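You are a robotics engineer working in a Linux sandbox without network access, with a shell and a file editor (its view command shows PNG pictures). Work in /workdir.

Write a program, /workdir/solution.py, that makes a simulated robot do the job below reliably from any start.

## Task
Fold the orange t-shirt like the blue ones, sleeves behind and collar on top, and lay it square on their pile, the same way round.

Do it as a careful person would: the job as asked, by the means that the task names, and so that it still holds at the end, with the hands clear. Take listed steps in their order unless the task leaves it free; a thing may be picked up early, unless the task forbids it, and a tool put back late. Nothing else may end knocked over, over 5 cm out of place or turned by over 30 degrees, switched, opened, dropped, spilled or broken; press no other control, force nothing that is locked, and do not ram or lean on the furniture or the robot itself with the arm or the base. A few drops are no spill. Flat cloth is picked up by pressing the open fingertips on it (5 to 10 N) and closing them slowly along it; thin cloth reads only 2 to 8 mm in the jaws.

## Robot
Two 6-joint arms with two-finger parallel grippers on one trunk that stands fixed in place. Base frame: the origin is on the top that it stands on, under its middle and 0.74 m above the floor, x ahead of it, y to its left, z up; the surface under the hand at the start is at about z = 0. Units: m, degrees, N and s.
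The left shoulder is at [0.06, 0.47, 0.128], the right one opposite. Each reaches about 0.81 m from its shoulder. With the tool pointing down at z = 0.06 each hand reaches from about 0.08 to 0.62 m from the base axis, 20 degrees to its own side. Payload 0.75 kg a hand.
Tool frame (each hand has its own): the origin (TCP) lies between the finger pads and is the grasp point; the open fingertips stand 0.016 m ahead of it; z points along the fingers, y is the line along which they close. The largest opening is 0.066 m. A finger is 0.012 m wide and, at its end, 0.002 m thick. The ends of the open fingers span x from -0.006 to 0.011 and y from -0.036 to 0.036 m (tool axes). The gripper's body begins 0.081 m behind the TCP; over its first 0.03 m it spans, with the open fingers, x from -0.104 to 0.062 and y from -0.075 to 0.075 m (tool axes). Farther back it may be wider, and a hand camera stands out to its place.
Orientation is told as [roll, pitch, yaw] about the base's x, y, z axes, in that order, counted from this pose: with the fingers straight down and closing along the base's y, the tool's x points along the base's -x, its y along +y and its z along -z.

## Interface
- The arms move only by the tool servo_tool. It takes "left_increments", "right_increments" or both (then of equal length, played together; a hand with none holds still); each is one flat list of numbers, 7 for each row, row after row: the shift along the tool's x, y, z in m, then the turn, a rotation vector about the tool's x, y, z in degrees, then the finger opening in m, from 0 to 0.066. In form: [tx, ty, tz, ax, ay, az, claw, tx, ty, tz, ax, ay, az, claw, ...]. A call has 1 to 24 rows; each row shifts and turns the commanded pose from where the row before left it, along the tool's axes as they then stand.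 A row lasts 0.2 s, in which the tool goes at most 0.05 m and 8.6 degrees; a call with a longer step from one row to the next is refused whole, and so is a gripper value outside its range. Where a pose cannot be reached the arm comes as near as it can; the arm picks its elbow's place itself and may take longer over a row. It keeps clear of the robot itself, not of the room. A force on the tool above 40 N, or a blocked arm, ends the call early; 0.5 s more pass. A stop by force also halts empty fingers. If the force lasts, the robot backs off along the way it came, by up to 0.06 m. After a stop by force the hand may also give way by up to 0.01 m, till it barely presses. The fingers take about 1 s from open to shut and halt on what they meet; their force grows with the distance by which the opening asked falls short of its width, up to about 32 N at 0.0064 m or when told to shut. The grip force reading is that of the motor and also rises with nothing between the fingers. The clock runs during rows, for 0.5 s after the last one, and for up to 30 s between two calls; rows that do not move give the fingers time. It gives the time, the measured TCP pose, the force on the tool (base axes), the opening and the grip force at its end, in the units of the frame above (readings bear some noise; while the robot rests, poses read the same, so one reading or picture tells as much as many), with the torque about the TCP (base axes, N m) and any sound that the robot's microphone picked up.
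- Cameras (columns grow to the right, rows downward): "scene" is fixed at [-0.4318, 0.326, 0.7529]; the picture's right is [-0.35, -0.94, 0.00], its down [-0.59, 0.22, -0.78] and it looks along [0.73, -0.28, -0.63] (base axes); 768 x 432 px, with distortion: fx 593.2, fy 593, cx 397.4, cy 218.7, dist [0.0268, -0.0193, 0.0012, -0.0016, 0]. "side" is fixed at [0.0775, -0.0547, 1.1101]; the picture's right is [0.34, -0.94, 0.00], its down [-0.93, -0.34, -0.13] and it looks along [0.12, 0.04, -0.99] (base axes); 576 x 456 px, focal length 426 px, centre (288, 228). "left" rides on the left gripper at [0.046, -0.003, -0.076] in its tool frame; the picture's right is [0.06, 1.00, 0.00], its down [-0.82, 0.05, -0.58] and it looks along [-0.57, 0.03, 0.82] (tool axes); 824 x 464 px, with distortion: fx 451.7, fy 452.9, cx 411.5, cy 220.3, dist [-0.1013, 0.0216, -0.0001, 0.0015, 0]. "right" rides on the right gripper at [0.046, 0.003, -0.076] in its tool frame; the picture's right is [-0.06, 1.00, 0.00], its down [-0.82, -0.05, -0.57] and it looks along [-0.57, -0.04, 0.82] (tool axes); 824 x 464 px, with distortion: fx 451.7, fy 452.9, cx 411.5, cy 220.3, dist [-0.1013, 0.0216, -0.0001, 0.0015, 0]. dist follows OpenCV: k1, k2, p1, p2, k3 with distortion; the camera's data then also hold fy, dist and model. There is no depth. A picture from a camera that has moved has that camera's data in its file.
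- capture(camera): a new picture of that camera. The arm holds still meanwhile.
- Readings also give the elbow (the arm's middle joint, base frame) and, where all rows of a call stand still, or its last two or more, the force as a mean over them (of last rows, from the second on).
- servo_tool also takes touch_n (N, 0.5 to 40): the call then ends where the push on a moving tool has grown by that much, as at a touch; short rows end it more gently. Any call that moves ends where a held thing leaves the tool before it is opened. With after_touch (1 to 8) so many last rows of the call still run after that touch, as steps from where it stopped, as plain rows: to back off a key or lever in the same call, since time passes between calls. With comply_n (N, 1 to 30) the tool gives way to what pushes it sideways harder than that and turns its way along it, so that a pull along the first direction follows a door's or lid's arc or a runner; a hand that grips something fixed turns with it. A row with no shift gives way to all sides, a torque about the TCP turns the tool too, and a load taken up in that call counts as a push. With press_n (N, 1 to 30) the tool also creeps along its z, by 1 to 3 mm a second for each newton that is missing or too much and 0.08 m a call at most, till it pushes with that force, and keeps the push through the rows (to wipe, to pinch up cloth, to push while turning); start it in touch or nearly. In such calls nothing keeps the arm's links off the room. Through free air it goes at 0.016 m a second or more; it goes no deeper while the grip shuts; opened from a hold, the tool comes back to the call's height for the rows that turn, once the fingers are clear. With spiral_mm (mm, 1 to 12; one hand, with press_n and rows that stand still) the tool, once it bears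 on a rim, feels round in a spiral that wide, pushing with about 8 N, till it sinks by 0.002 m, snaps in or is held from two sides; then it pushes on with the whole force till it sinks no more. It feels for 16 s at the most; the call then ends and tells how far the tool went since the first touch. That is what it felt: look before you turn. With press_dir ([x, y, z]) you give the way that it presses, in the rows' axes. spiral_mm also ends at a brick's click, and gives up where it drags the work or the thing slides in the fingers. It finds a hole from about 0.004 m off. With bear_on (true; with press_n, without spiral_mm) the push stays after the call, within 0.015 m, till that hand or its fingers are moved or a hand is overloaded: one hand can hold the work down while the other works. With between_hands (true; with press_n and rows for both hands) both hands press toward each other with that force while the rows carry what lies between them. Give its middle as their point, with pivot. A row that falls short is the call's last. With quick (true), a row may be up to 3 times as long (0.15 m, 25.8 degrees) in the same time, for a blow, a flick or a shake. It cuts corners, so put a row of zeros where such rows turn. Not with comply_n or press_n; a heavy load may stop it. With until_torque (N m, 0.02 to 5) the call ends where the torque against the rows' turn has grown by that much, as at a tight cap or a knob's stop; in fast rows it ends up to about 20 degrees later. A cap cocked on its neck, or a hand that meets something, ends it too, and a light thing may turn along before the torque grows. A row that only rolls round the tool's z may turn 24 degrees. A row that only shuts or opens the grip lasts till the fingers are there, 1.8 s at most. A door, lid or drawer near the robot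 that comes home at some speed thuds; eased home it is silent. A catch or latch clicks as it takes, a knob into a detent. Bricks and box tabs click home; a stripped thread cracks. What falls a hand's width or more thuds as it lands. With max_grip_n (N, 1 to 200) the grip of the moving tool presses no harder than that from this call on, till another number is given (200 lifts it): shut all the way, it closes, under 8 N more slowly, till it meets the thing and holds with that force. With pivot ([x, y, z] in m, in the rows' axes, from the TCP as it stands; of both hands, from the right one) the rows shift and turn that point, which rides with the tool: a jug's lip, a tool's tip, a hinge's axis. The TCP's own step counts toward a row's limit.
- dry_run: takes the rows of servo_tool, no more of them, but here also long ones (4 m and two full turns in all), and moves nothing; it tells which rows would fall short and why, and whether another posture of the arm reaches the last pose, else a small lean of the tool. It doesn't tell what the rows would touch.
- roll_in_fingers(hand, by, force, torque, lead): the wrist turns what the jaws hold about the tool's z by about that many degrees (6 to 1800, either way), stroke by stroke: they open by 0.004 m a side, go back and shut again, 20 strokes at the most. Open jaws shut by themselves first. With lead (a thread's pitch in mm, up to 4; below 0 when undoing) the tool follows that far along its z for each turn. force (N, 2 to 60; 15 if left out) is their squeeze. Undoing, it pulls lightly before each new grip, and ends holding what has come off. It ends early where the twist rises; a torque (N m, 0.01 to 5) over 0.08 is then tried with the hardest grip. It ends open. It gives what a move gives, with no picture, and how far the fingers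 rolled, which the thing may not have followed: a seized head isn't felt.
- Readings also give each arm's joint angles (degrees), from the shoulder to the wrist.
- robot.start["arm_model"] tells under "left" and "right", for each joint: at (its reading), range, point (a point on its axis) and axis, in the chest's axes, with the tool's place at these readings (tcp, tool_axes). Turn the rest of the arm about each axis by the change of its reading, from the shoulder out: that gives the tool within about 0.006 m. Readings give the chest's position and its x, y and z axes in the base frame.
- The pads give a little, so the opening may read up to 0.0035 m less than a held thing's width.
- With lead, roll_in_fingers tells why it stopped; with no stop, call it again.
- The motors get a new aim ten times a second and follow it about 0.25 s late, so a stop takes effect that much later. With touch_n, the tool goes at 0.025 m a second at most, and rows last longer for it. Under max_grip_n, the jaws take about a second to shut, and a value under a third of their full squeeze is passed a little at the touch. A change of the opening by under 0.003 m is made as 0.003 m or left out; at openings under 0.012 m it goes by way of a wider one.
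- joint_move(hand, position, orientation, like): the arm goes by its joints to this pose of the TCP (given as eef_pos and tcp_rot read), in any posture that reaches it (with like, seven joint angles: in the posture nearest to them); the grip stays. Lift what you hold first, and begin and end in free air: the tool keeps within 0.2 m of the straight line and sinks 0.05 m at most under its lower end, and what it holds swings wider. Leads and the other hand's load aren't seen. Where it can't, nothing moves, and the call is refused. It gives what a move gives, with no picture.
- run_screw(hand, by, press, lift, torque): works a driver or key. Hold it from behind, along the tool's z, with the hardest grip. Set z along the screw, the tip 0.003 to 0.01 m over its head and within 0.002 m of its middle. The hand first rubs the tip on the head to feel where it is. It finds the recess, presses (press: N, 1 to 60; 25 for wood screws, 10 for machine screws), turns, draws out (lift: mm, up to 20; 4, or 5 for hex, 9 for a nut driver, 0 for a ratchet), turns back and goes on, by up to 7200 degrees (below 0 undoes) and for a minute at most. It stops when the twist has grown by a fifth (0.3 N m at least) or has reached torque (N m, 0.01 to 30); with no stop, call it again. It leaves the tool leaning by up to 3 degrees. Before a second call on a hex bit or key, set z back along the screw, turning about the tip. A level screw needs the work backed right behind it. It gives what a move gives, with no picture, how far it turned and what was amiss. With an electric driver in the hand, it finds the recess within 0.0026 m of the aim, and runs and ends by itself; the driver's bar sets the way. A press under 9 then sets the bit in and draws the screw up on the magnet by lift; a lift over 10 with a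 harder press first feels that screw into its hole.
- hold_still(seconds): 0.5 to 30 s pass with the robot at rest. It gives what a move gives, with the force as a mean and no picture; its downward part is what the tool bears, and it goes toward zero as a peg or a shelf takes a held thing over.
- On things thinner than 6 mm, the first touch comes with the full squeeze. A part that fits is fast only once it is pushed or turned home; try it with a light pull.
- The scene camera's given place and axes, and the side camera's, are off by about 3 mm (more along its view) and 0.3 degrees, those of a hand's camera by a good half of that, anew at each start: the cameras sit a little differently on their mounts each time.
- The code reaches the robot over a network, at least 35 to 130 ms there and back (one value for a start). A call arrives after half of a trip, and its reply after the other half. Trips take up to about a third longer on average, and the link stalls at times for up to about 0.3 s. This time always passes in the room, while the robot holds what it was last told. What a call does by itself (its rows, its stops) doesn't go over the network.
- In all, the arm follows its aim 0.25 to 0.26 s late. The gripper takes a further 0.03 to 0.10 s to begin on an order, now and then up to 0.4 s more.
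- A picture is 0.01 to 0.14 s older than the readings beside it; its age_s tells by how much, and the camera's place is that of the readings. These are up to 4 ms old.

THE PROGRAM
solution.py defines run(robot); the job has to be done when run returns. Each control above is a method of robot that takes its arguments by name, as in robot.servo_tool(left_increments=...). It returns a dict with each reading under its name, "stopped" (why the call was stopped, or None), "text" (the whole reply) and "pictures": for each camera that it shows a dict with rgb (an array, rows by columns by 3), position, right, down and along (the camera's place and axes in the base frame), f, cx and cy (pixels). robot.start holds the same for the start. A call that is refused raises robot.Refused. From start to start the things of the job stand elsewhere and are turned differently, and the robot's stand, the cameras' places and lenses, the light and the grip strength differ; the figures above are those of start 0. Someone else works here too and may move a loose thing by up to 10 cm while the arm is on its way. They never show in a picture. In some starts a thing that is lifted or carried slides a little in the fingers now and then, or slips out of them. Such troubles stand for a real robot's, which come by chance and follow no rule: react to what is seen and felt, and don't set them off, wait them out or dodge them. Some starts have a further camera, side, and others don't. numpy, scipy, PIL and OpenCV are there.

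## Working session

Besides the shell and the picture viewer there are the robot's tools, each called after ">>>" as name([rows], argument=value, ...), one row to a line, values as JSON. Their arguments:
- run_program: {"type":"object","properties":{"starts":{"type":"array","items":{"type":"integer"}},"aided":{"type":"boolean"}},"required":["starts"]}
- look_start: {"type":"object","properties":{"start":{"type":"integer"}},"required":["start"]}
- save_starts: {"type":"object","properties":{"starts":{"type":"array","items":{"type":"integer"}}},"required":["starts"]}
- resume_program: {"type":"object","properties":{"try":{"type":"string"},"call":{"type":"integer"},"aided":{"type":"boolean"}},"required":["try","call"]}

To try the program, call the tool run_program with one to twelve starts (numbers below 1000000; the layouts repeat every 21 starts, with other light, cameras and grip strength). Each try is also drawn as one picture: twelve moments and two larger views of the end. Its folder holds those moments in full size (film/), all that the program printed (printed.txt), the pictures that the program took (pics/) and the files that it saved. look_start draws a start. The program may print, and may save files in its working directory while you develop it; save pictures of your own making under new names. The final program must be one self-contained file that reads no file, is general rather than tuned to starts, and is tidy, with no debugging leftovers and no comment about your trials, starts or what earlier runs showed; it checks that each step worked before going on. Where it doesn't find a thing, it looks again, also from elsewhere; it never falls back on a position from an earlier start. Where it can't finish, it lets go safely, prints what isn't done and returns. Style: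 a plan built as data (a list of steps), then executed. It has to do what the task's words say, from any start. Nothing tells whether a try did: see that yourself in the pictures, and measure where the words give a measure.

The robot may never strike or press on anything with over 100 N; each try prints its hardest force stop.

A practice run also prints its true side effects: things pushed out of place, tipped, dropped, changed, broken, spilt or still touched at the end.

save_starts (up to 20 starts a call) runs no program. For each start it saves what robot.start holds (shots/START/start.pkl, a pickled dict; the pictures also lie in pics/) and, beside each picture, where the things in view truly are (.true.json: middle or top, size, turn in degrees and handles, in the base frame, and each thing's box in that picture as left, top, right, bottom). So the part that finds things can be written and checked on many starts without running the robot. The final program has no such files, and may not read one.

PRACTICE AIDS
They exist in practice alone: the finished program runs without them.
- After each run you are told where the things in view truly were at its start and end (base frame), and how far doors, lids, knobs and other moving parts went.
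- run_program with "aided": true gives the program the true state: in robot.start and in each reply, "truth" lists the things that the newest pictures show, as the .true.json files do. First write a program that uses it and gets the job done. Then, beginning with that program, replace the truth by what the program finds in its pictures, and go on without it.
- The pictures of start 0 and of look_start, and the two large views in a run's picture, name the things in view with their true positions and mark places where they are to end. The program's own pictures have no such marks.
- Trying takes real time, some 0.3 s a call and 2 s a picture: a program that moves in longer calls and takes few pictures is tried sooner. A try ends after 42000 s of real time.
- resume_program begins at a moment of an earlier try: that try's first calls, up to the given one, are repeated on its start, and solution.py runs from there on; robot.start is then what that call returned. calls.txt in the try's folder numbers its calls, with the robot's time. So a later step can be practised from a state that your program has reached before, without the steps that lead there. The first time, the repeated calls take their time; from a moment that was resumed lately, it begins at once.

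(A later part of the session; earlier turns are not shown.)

```bash
cd /workdir; cat dev/tail.py; echo ------; cat dev/short.py; echo ------; cat dev/build.py; echo -----; cat dev/logwrap.py | head -80; echo ----; cat dev/zlog.py; echo ---; cat dev/pack.py; cat dev/ed.py; cat dev/sum.sh
```

```text
# ---- development logging
exec(r'''
import pickle as _pickle, time as _time, os as _os
np.set_printoptions(precision=3,suppress=True,linewidth=200); cv2.setNumThreads(1)
_LOG=open('log.txt','w'); _T0=_time.time()
START_NO=int(_os.getcwd().split('start')[-1].split('_')[0]) if 'start' in _os.getcwd() else 0
def log(*a):
    _LOG.write(' '.join(map(str,a))+'\n'); _LOG.flush()
class Logged:
    STD=('time:','left_','right_','chest','left joints','right joints','stops so far')
    def __init__(s,r): s._r=r; s.start=r.start; s.Refused=r.Refused; s._n=0; s._f=open('log.pkl','wb'); s.truth=None; s.pile=None; s.t=0; s._w('start',{},r.start)
    def _w(s,name,kw,rep):
        d={k:v for k,v in rep.items() if k!='pictures'}
        if rep.get('pictures'): d['pictures']={c:{k:(v if k!='rgb' else cv2.imencode('.jpg',v,[1,95])[1]) for k,v in p.items()} for c,p in rep['pictures'].items()}
        for o in rep.get('truth') or []:
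            if 'orange' in o['name']: s.truth=o
            if 'blue' in o['name'] and o['centre'][2]>.02: s.pile=o
        s.t=rep.get('time',s.t)
        _pickle.dump((s._n,name,kw,d),s._f); s._f.flush()
    def mark(s,tag,**kw):
        _pickle.dump((s._n,'mark',tag,dict(kw,truth_now=s.truth,pile_now=s.pile)),s._f); s._f.flush()
        o=s.truth
        log('#%d t=%.1f real=%.0f'%(s._n,s.t,_time.time()-_T0),tag,('top %s open %s'%(o.get('top_z'),o['lies_open'])) if o else '')
    def __getattr__(s,name):
        f=getattr(s._r,name)
        def g(**kw):
            try: rep=f(**kw)
            except s.Refused as e:
                log('  #%d %s REFUSED %s'%(s._n+1,name,e)); raise
            s._n+=1; s._w(name,kw,rep)
            ex=[l for l in rep['text'].split('\n') if not l.startswith(s.STD) and 'every row is in reach' not in l]
            if ex and name!='capture': log('  !! #%d %s: %s'%(s._n,name,' | '.join(ex)[:330]))
            return rep
        return g
def print(*a): log('>> #%d t=%.1f'%(_R._n,_R.t),*a); _pickle.dump((_R._n,'mark','print',{'text':' '.join(map(str,a))}),_R._f); _R._f.flush()
def _after(cls,name,f):
    old=getattr(cls,name)
    def new(*a,**k):
        r=old(*a,**k); f(r,*a,**k); return r
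    setattr(cls,name,new)
def _show(arms,tag,hands=HANDS):
    for h in hands:
        m=arms.measured(h); L=arms.reading
        log('    %s #%d t=%.1f'%(tag,_R._n,L['time']),h,m[:3],np.round(m[3:6]),'err',np.round((m-arms.sent[h])[:3]*1000),'F',L[h+'_wrist_force'],'op',L[h+'_opening'],L[h+'_gripper_force'])
def _looked(r,job):
    _R.mark('look',seen=np.round(job.shirt.seen*100).astype(np.int8),pile=tuple(job.pile),left_at=dict(job.left_at))
    t=_R.pile; e=''
    if t: T=Frame(below(t['centre']),heading(t['yaw']+90)); e='err %s %.1f'%(np.round(T.own(job.pile.origin)*1000),angle(job.pile.axis/T.axis))
    log('    pile',np.round(job.pile.origin,3),round(angle(job.pile.axis),1),job.pile_from_above,e)
_after(Job,'look',_looked)
_after(Job,'survey_pile',lambda r,job:log('    surveyed',np.round(job.pile.origin,3),round(angle(job.pile.axis),1),_R.pile and (_R.pile['centre'],_R.pile['yaw']+90)))
_after(Picture,'shift_of',lambda r,*a:log('    shift',np.round(r[0]*1000),'agree %.2f'%r[1]))
_after(Arms,'view',lambda r,arms,place,*a:log('    view',np.round(place,3),a))
_after(Arms,'press',lambda r,arms,grips:(_R.mark('grips',grips={h:tuple(g) for h,g in grips.items()}),_show(arms,'press',grips)))
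def _gone(r,hold,*a,**k):
    _show(hold.arms,'hold'); _R.capture(camera='scene'); _R.mark('hang')
_after(Hold,'go',_gone)
_check=Arms.check_hold
def _checked(arms,hands):
    if not all(arms.holds(h) for h in hands): _show(arms,'lost',hands)
    _check(arms,hands)
Arms.check_hold=_checked
_run=run
def run(robot):
    global _R
    _R=Logged(robot)
    try: _run(_R)
    except Exception:
        import traceback; log(traceback.format_exc()); raise
''')
------
MOST_STEPS = 11
_lies=lies_on_pile
def lies_on_pile(job):
    if 'package' in job.left_at: log('VERDICT',_lies(job))
    return False
------
"""build.py [tail ...] : solution.py from src, with optional dev tails"""
import sys
s=''.join(open('/workdir/src/'+f).read() for f in('a_head.py','b_see.py','c_arms.py','d_job.py'))
for t in sys.argv[1:]: s+='\n\n'+open('/workdir/dev/'+t+'.py').read()
open('/workdir/solution.py','w').write(s)
-----
import pickle as _pickle, time as _time, os as _os
_LOG=open('log.txt','w'); _T0=_time.time()
START_NO=int(_os.getcwd().split('start')[-1].split('_')[0]) if 'start' in _os.getcwd() else 0
def log(*a): print(*a,file=_LOG,flush=True)
class Logged:
    """development only: records each call and reply"""
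    STD=('time:','left_','right_','chest','left joints','right joints','stops so far')
    def __init__(s,r): s._r=r; s.start=r.start; s.Refused=r.Refused; s._n=0; s._f=open('log.pkl','wb'); s.truth=None; s.t=0; s._w('start',{},r.start)
    def _w(s,name,kw,rep):
        d={k:v for k,v in rep.items() if k!='pictures'}
        if rep.get('pictures'):
            import cv2
            d['pictures']={c:{k:(v if k!='rgb' else cv2.imencode('.png',v)[1]) for k,v in p.items()} for c,p in rep['pictures'].items()}
        for o in rep.get('truth') or []:
            if 'orange' in o['name']: s.truth=o
            if 'blue' in o['name'] and o['centre'][2]>.02: s.pile=o
        s.t=rep.get('time',s.t)
        _pickle.dump((s._n,name,kw,d),s._f); s._f.flush()
    def mark(s,tag,**kw):
        _pickle.dump((s._n,'mark',tag,dict(kw,truth_now=s.truth)),s._f); s._f.flush()
        o=s.truth
        log('#%d t=%.1f real=%.0f'%(s._n,s.t,_time.time()-_T0),tag,('hem %s slv %s neck %s open %s'%(o['own_corners'][:2],o['own_corners'][2:],o['neck'],o['lies_open'])) if o else '')
    def __getattr__(s,name):
        f=getattr(s._r,name)
        def g(**kw):
            try: rep=f(**kw)
            except s.Refused as e:
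                log('  #%d %s REFUSED %s'%(s._n+1,name,e)); raise
            s._n+=1; s._w(name,kw,rep)
            ex=[l for l in rep['text'].split('\n') if not l.startswith(s.STD)]
            if ex and name!='capture': log('  !! #%d %s: %s'%(s._n,name,' | '.join(ex)))
            return rep
        return g
----
"""zlog.py run-glob: the Z step's readings in the true pile frame"""
import sys,glob; sys.path.insert(0,'/workdir/dev'); sys.path.insert(0,'/workdir')
from util import *
from scipy.spatial.transform import Rotation as Rot
R0=np.diag([-1.,1,-1]); mm=lambda z:'(%4d %4d)'%(round(1000*z.real),round(1000*z.imag))
for run in [x for a in sys.argv[1:] for x in sorted(glob.glob('/workdir/runs/'+a))]:
    z=False; P=None
    for n,name,kw,d in load(run):
        if name=='mark' and kw=='look':
            p=d['pile_now']; o,ax=d['pile']; P=(p['centre'][0]+1j*p['centre'][1],np.exp(1j*np.radians(p['yaw']+90))) if p else (o,ax); own=lambda q:(q[0]+1j*q[1]-P[0])/P[1]; t=d['truth_now']
            est='pile %s %d est err %s %.1f'%(mm(P[0]),np.angle(P[1],deg=True),mm((o-P[0])/P[1]),np.angle(ax/P[1],deg=True))
            if z and t: print('   end: centre',mm(own(t['centre'])),'neck',mm(own(t['neck'])),'corners',[mm(own(c)) for c in t['own_corners']],'top',t['top_z']); z=False
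        if name=='mark' and kw=='print' and d['text'].startswith('lay it on'): z=True; print(run.split('/')[-1],n,est); k=0
        if z and name=='servo_tool' and 'left_increments' in kw and 'right_increments' in kw and kw['left_increments'][-1]==0:
            s=''
            for h in('left','right'):
                tip=np.array(d[h+'_eef_pos'])+Rot.from_euler('xyz',d[h+'_tcp_rot'],degrees=True).as_matrix()@R0@[.0025,0,.016]
                s+='  %s %s z%4d op %.1f g%4.1f'%(h[0],mm(own(tip)),1000*tip[2],1000*d[h+'_opening'],d[h+'_gripper_force'])
            print('   #%d'%n,s)
---
"""pack.py out.png run... : each halved state and the package it gave, in the true pile's frame"""
import sys,glob; sys.path.insert(0,'/workdir/dev')
from util import *
S=300
def om(rgb): f=rgb.astype(float); return (f[...,0]-f[...,1])/(f.sum(-1)+30)>.17
def crop(pic,P,w):
    u,v=project(pic,P).astype(int); rgb=pic['rgb']; y0=min(max(v-w,0),rgb.shape[0]-2*w); x0=min(max(u-w,0),rgb.shape[1]-2*w)
    return cv2.resize(rgb[y0:y0+2*w,x0:x0+2*w,::-1],(S,S),interpolation=cv2.INTER_CUBIC)
def top(pic,c,an,z,h,t=None):
    u=np.array([np.cos(np.radians(an)),np.sin(np.radians(an))]); v=np.array([-u[1],u[0]]); k=np.linspace(h,-h,S)
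    P=np.array(c[:2])+k[:,None,None]*u+k[None,:,None]*v; uv=np.nan_to_num(project(pic,np.dstack([P,P[...,0]*0+z]))).astype(np.float32)
    rgb=cv2.remap(pic['rgb'],uv[...,0],uv[...,1],cv2.INTER_CUBIC); im=rgb[...,::-1].copy(); px=lambda t:int(round((h-t)/2/h*(S-1)))
    if t:
        for p,col in zip(t['own_corners']+[t['neck']],[(255,0,0),(255,0,0),(0,200,0),(0,200,0),(255,0,255)]): q=np.array(p[:2])-c[:2]; cv2.circle(im,(px(q@v),px(q@u)),3,col,-1)
    return im,om(rgb),k,px,u,v
def pack(run,hang=True):
    last={}; out=[]; z=False; lab=run.split('start')[-1]; half=None
    for n,name,kw,d in load(run):
        if name!='mark': last.update(d.get('pictures') or {}); continue
        cam=last.get('side',last.get('scene'))
        if kw=='print':
            if d['text'].startswith('lay it on'): z=True; out.append((lab+' #%d'%n,half))
            elif z: z=False
        if kw=='grips' and z:
            for h,g in d['grips'].items():
                q=np.array([g[0].real,g[0].imag])-hc; cv2.putText(half,h[0].upper(),(hp[0](q@hp[2])-4,hp[0](q@hp[1])+4),0,.4,(0,255,255),1)
        if kw=='hang' and z and hang and not any(l==lab+' hang%d'%len(out) for l,_ in out):
            if out[-1][0].endswith('hang'): continue
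            out.append((lab+' hang',crop(last['scene'],[pl[0],pl[1]+.05,.2],130)))
        if kw=='look':
            t=d['truth_now']; p=d['pile_now']; o,ax=d['pile']
            pl=(p['centre'][0],p['centre'][1],p['yaw']+90) if p else (o.real,o.imag,np.angle(ax,deg=True))
            if z and 'package' in d['left_at']:
                im,m,k,px,u,v=top(cam,pl,pl[2],.055,.17,t); cv2.rectangle(im,(px(.0945),px(.1145)),(px(-.0945),px(-.1145)),(0,255,255),1)
                ex=lambda r:(round(1000*k[r].max()),round(1000*k[r].min())) if r.any() else (0,0)
                print(lab,'#%d'%n,t and ('top',t.get('top_z'),'open',t['lies_open']),'b',np.array([ex(m[px(a)]) for a in(.08,.04,0,-.04,-.08)]).T.tolist(),'a',np.array([ex(m[:,px(a)]) for a in(.07,.035,0,-.035,-.07)]).T.tolist(),'box',ex(m.any(0)),ex(m.any(1)))
                out.append((lab+' #%d'%n,im)); out.append((lab,crop(last['scene'],[pl[0],pl[1],.05],90))); z=False
            else:
                s=d['seen']>50; r,c=np.nonzero(s); hc=np.array([-.11+.002*r.mean(),-.5+.002*c.mean()])
                half,_,_,*hp=top(cam,hc,45,.006,.26,t)
    return out
if __name__=='__main__':
    r=sum([pack(x) for a in sys.argv[2:] for x in sorted(glob.glob('/workdir/runs/'+a))],[]); mont([x[1] for x in r],8 if len(r)>16 else 4,sys.argv[1],1 if len(r)<=16 else .8,[x[0] for x in r])
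def sub(f,a,b):
    p='/workdir/src/'+f; s=open(p).read(); assert s.count(a)==1,(f,s.count(a),a); open(p,'w').write(s.replace(a,b))
def between(f,a,b,new):
    """replace from a up to (not including) b"""
    p='/workdir/src/'+f; s=open(p).read(); assert s.count(a)==1,(f,a); i=s.index(a); j=s.index(b,i+1); open(p,'w').write(s[:i]+new+s[j:])
for r in $(ls -d /workdir/runs/$1_start* | sort -t t -k3 -n); do echo -n "== ${r##*start}: "; grep -E '^>>|!!|REFUSED|VERDICT|Error' $r/log.txt | sed -E 's/^>> #[0-9]+ t=[0-9.]+ //; s/draw the shirt out/D/; s/open it by its ends/E/; s/lay it across by one side/S/; s/spread it face up/P/; s/fold the hem behind/H/; s/lay it on the pile.*/Z/; s/Not done.*/NOT/; s/The shirt lies.*/DONE/; s/  !! (#[0-9]+) dry_run: (.)[a-z]+ hand[^(]*\(row [0-9, ]+: the arm (would meet the |is )?([a-z]+).*/(dry \2 \4)/' | cut -c1-110 | tr '\n' ' '; grep ' look ' $r/log.txt | tail -1 | cut -d' ' -f2,3; done
```

```bash
cd /workdir; bash dev/sum.sh 038; python3 dev/pack.py view/b.png '038*'; python3 dev/zlog.py '038*'
```

```text
== 33: D E S P S S D D E D E NOT t=296.0 real=3509
== 34: D E S (dry l other) (dry l other) D E S P H Z VERDICT True D D NOT t=321.3 real=3903
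== 35: D E S D E S S   the place to pinch is out of reach S   the place to pinch is out of reach D E S NOT t=251.8 real=3210
== 36: D E D E S P H Z VERDICT True D D E NOT t=312.2 real=3711
== 37: D E D E S P H Z VERDICT False D D E NOT t=326.6 real=3878
== 38: D E S D E S P H Z VERDICT True D D NOT t=350.2 real=3730
== 39: D E S D E D E S P H Z VERDICT False NOT t=310.4 real=3780
== 40: D E S D E D E S P H Z VERDICT True NOT t=313.2 real=3798
== 41: D E S S   the place to pinch is out of reach S   the place to pinch is out of reach D D E D E D NOT t=247.9 real=2917
== 42: D E S S   !! #67 servo_tool: left hand out of reach, approached as far as the arm can: row 11 (row 11: the arm would m   !! #78 servo_tool: left hand out of reach, approached as far as the arm can: row 3 (row 3: the arm would mee   a place was out of reach   !! #81 servo_tool: right hand out of reach, approached as far as the arm can: row 1 (row 1: the arm would me   while letting go: a place was out of reach   !! #83 servo_tool: right hand out of reach, approached as far as the arm can: row 1 (row 1: the arm would me   while letting go: a place was out of reach   !! #85 servo_tool: right hand out of reach, approached as far as the arm can: row 1 (row 1: the arm would me   while letting go: a place was out of reach   !! #87 servo_tool: right hand out of reach, approached as far as the arm can: row 1 (row 1: the arm would me   while letting go: a place was out of reach D E S S D E S NOT t=291.1 real=3464
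== 47: D E D E S P H Z VERDICT False D D E NOT t=312.0 real=3749
== 49: D E S D E D E S (dry l other) P S P   the place to pinch is out of reach NOT t=275.3 real=3447
34 #183 ('top', 0.076, 'open', 0.27) b [[105, 106, 106, 106, 107], [-80, -79, -77, -71, -64]] a [[112, 107, 111, 117, 119], [-102, -98, -97, -94, -53]] box (107, -80) (121, -109)
36 #162 ('top', 0.083, 'open', 0.27) b [[95, 97, 92, 88, 87], [-93, -93, -89, -82, -76]] a [[95, 98, 98, 107, 105], [-115, -117, -118, -119, -88]] box (97, -94) (113, -121)
37 #164 ('top', 0.091, 'open', 0.31) b [[101, 104, 107, 111, 115], [-78, -69, -63, -54, -54]] a [[111, 121, 118, 119, 110], [-126, -132, -137, -147, 43]] box (115, -85) (123, -148)
38 #215 ('top', 0.08, 'open', 0.28) b [[109, 113, 118, 122, 123], [-80, -78, -72, -65, -57]] a [[117, 117, 115, 112, 105], [-95, -96, -101, -98, -21]] box (123, -81) (122, -102)
39 #220 ('top', 0.09, 'open', 0.26) b [[115, 119, 115, 114, 114], [-62, -64, -60, -49, -43]] a [[102, 101, 117, 122, 0], [-114, -114, -110, -81, 0]] box (119, -64) (122, -115)
40 #218 ('top', 0.088, 'open', 0.27) b [[80, 97, 99, 98, 95], [-67, -74, -74, -77, -81]] a [[84, 81, 93, 101, 82], [-128, -135, -139, -134, -107]] box (104, -81) (105, -142)
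47 #160 ('top', 0.098, 'open', 0.28) b [[96, 90, 96, 104, 113], [-51, -59, -57, -52, -54]] a [[102, 107, 121, 131, 0], [-119, -143, -151, -154, 0]] box (118, -61) (134, -156)
038_start34 164 pile ( 179 -214) -26 est err (   3    3) -0.3
   #173   l (-133  463) z   4 op 6.7 g18.0  r (-184  338) z   7 op 6.4 g17.3
   #174   l (-144  465) z  14 op 6.4 g16.8  r (-182  331) z  13 op 6.2 g16.3
   #175   l (  70   92) z 360 op 5.0 g33.5  r ( -74  109) z 360 op 5.3 g32.6
   #177   l (  55   81) z  63 op 4.8 g32.8  r ( -94   83) z  65 op 5.3 g33.3
   end: centre (  -1   12) neck (  98   26) corners ['(  87   25)', '( 114  -28)', '(  62   38)', '(  -4  -27)'] top 0.076
038_start36 140 pile ( 165 -236) 4 est err (   1   -2) -0.5
   #151   l ( 126  500) z   2 op 4.7 g30.4  r (  18  426) z  10 op 4.1 g30.3
   #152   l ( 117  507) z  13 op 4.5 g30.5  r (  17  416) z  10 op 4.0 g30.1
   #153   l ( 120   89) z 357 op 4.1 g29.9  r ( -19   99) z 362 op 3.8 g29.4
   #155   l (  43   55) z  65 op 4.0 g29.9  r ( -97   46) z  79 op 3.8 g30.4
   #156   l (  44   81) z  51 op 4.0 g29.9  r ( -97   80) z  65 op 3.8 g30.6
   end: centre (  -9   -3) neck (  97    0) corners ['(  83   26)', '(  86   -5)', '(  67    8)', '(   0  -21)'] top 0.083
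038_start37 141 pile ( 151 -214) 31 est err (   6    0) -1.3
   #150   l ( 358  349) z   5 op 6.0 g 7.3  r ( 220  316) z   6 op 4.5 g29.4
   #151   l ( 354  358) z  16 op 5.0 g 3.9  r ( 214  310) z   8 op 4.4 g29.1
   #152   l ( 175   42) z 363 op 4.8 g 3.8  r (  17   49) z 360 op 4.4 g29.0
   #154   l (  67   -8) z 122 op 4.5 g 3.5  r ( -95  -19) z 139 op 4.4 g29.3
   #155   l (  66   84) z  53 op 3.2 g29.3  r ( -97   84) z  65 op 4.4 g29.0
   end: centre ( -34   11) neck ( 115   -3) corners ['( -51  -23)', '( -44   52)', '(  72   54)', '(   6  -19)'] top 0.091
038_start38 195 pile ( 108 -205) 8 est err (   5    7) -1.5
   #204   l ( 235  439) z   5 op 5.4 g33.7  r ( 120  367) z   7 op 5.6 g22.1
   #205   l ( 229  446) z  16 op 5.3 g33.4  r ( 118  360) z  11 op 5.4 g21.6
   #206   l ( 190   85) z 359 op 5.3 g33.7  r (  43  100) z 355 op 5.3 g21.1
   #208   l (  60   10) z 111 op 4.9 g32.9  r ( -90    0) z 132 op 5.3 g20.4
   #209   l (  60   87) z  58 op 5.1 g32.9  r ( -91   94) z  75 op 5.1 g20.4
   end: centre (   0   24) neck ( 108   27) corners ['(  93   24)', '(  95   -4)', '(  58   53)', '( -23  -15)'] top 0.08
038_start39 200 pile ( 220 -255) -14 est err (  -2   11) -1.1
   #210   l ( -71  509) z   4 op 5.0 g26.1  r (-146  392) z   6 op 4.8 g25.5
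   #211   l ( -83  513) z  16 op 4.8 g25.9  r (-145  386) z  11 op 4.6 g26.2
   #212   l (  62   99) z 360 op 4.1 g25.6  r ( -79  120) z 358 op 4.3 g26.0
   #214   l (  45   85) z  58 op 3.8 g26.0  r (-102   90) z  66 op 4.3 g26.1
   end: centre (  -9   26) neck ( 108   29) corners ['(  50   27)', '(  75   24)', '(  46   52)', '(  11   31)'] top 0.09
038_start40 199 pile ( 266 -271) 17 est err (  -4    0) -0.5
   #208   l ( 157  508) z   6 op 8.0 g 5.9  r (  35  455) z   9 op 5.3 g23.2
   #209   l ( 151  515) z  19 op 4.2 g23.3  r (  32  449) z  20 op 4.9 g22.9
   #210   l (  65   97) z 357 op 4.2 g22.5  r ( -79  103) z 361 op 4.9 g22.4
   #212   l (  42   82) z  53 op 4.2 g23.6  r (-102   82) z  63 op 4.6 g22.4
   end: centre ( -29    8) neck (  89    9) corners ['(  58   22)', '(  16   33)', '(   5   60)', '( -17    3)'] top 0.088
038_start47 140 pile ( 240 -265) 0 est err (  -4    0) 1.6
   #150   l (  21  525) z   5 op 3.7 g32.9  r ( -88  440) z   7 op 2.6 g21.0
   #151   l (  11  533) z  15 op 3.5 g33.4  r ( -88  433) z   7 op 2.6 g20.9
   #152   l (  66   99) z 362 op 3.3 g33.3  r ( -87  101) z 359 op 2.4 g20.6
   #154   l (  44   81) z  48 op 3.1 g33.2  r (-109   77) z  65 op 2.4 g20.2
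   end: centre ( -32   14) neck ( 116    4) corners ['(-128    1)', '( -89  116)', '(  74   69)', '(  16  -25)'] top 0.098
```

View /workdir/view/b.png

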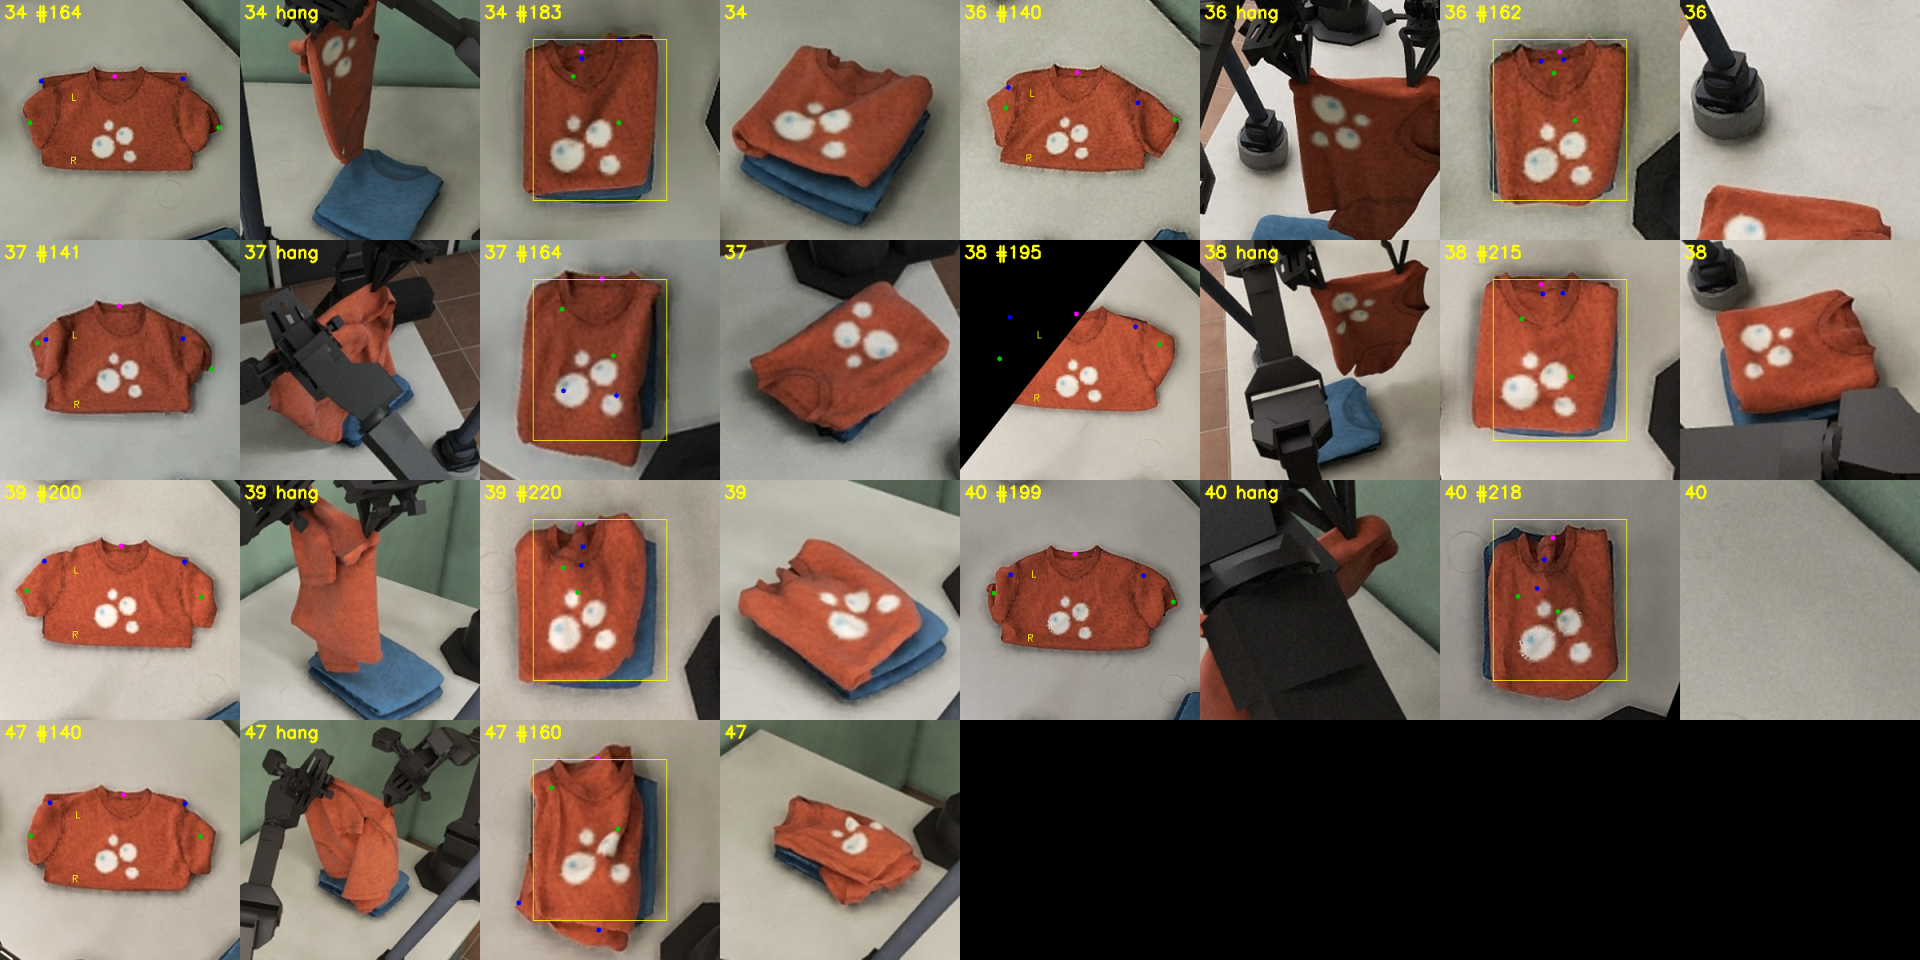

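```bash
cd /workdir; cat dev/looks.py; echo -----; cat dev/t12.py; echo ----; cat dev/story2.py; python3 dev/story2.py view/a.png 168 038 33 34 35 36 37 38 39 40 41 42 47 49
```

```text
import sys,glob,os; sys.path.insert(0,'/workdir/dev'); sys.path.insert(0,'/workdir')
from util import *
def looks(pattern):
    """[(label, seen, truth, previous step, left_at, pile, next step)] cached"""
    out=[]
    for run in sorted(glob.glob('/workdir/runs/'+pattern)):
        c=run+'/looks.pkl'
        if not os.path.exists(c):
            L=[]; prev=''
            for n,name,kw,d in load(run):
                if name!='mark': continue
                if kw=='print':
                    if not d['text'].startswith(' '): prev=d['text']; L[-1]['next']=prev
                    else: prev='!'+prev
                if kw=='look': L.append(dict(label='%s#%d'%(run.split('start')[-1],n),seen=d['seen'],truth=d['truth_now'],prev=prev,left_at=d['left_at'],pile=d['pile'],next=''))
            pickle.dump(L,open(c,'wb'))
        out+=pickle.load(open(c,'rb'))
    return out
def draw(S,sh,l,marks=(),size=200,text=''):
    im=np.full(S.CELLS+(3,),200,np.uint8); im[abs(sh.seen)<.5]=120; im[sh.seen>.5]=(60,110,220)
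    px=lambda p:(int(round((p-S.CORNER).imag/S.CELL)),int(round((p-S.CORNER).real/S.CELL)))
    t=l['truth']
    if t:
        for p,c in zip(t['own_corners']+[t['neck']],[(255,0,0),(255,0,0),(0,200,0),(0,200,0),(255,0,255)]): cv2.circle(im,px(p[0]+1j*p[1]),4,c,-1)
    for m,c in marks:
        m=np.atleast_1d(m)
        if len(m)==1: cv2.circle(im,px(m[0]),7,c,2)
        else: cv2.polylines(im,[np.array([px(p) for p in m])],False,c,2)
    im=cv2.resize(im[25:345,170:490][::-1,::-1],(size,size),interpolation=cv2.INTER_AREA)
    cv2.putText(im,l['label'],(2,11),0,.4,(0,0,0),1); cv2.putText(im,text,(2,size-4),0,.4,(0,0,0),1); return im
-----
from looks import *
import solution as S
from types import SimpleNamespace as NS
ims=[]
for l in looks(sys.argv[1]):
    if not l['prev'].startswith(tuple(sys.argv[2:])): continue
    sh=S.Shirt(l['seen']/100.); la=dict(l['left_at']); 
    if 'tip' in la: la['held']=la['tip']
    job=NS(shirt=sh,left_at=la,missed=[],draws=2*l['prev'].startswith('draw'))
    for st in reversed(S.PLAN):
        r=st.find(job)
        if r is not None: break
    k=S.PLAN.index(st); m=[]
    if k==0: m=[(r[0],(0,0,0))]
    if k in(1,3): m=[(r[0],(255,0,0)),(r[1],(0,0,255))]
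    if k==2: m=[(r[0][0],(255,0,0)),(r[0][1],(0,0,255))]
    if k>3: m=[(r[0](np.array([0,.1])),(0,0,0))]
    ims.append(draw(S,sh,l,m,170,text=st.name[:16]))
mont(ims,11,'/workdir/view/a.png')
----
"""story2.py out.png size run-number start... : one row of looks a start"""
from story import *
S=int(sys.argv[2]); rows=[story('/workdir/runs/%s_start%s'%(sys.argv[3],s),S) for s in sys.argv[4:]]
rows=[r[1:] for r in rows]; n=min(11,max(map(len,rows)))
mont(sum([r+[r[0]*0]*(-len(r)%n) for r in rows],[]),n,sys.argv[1])
```

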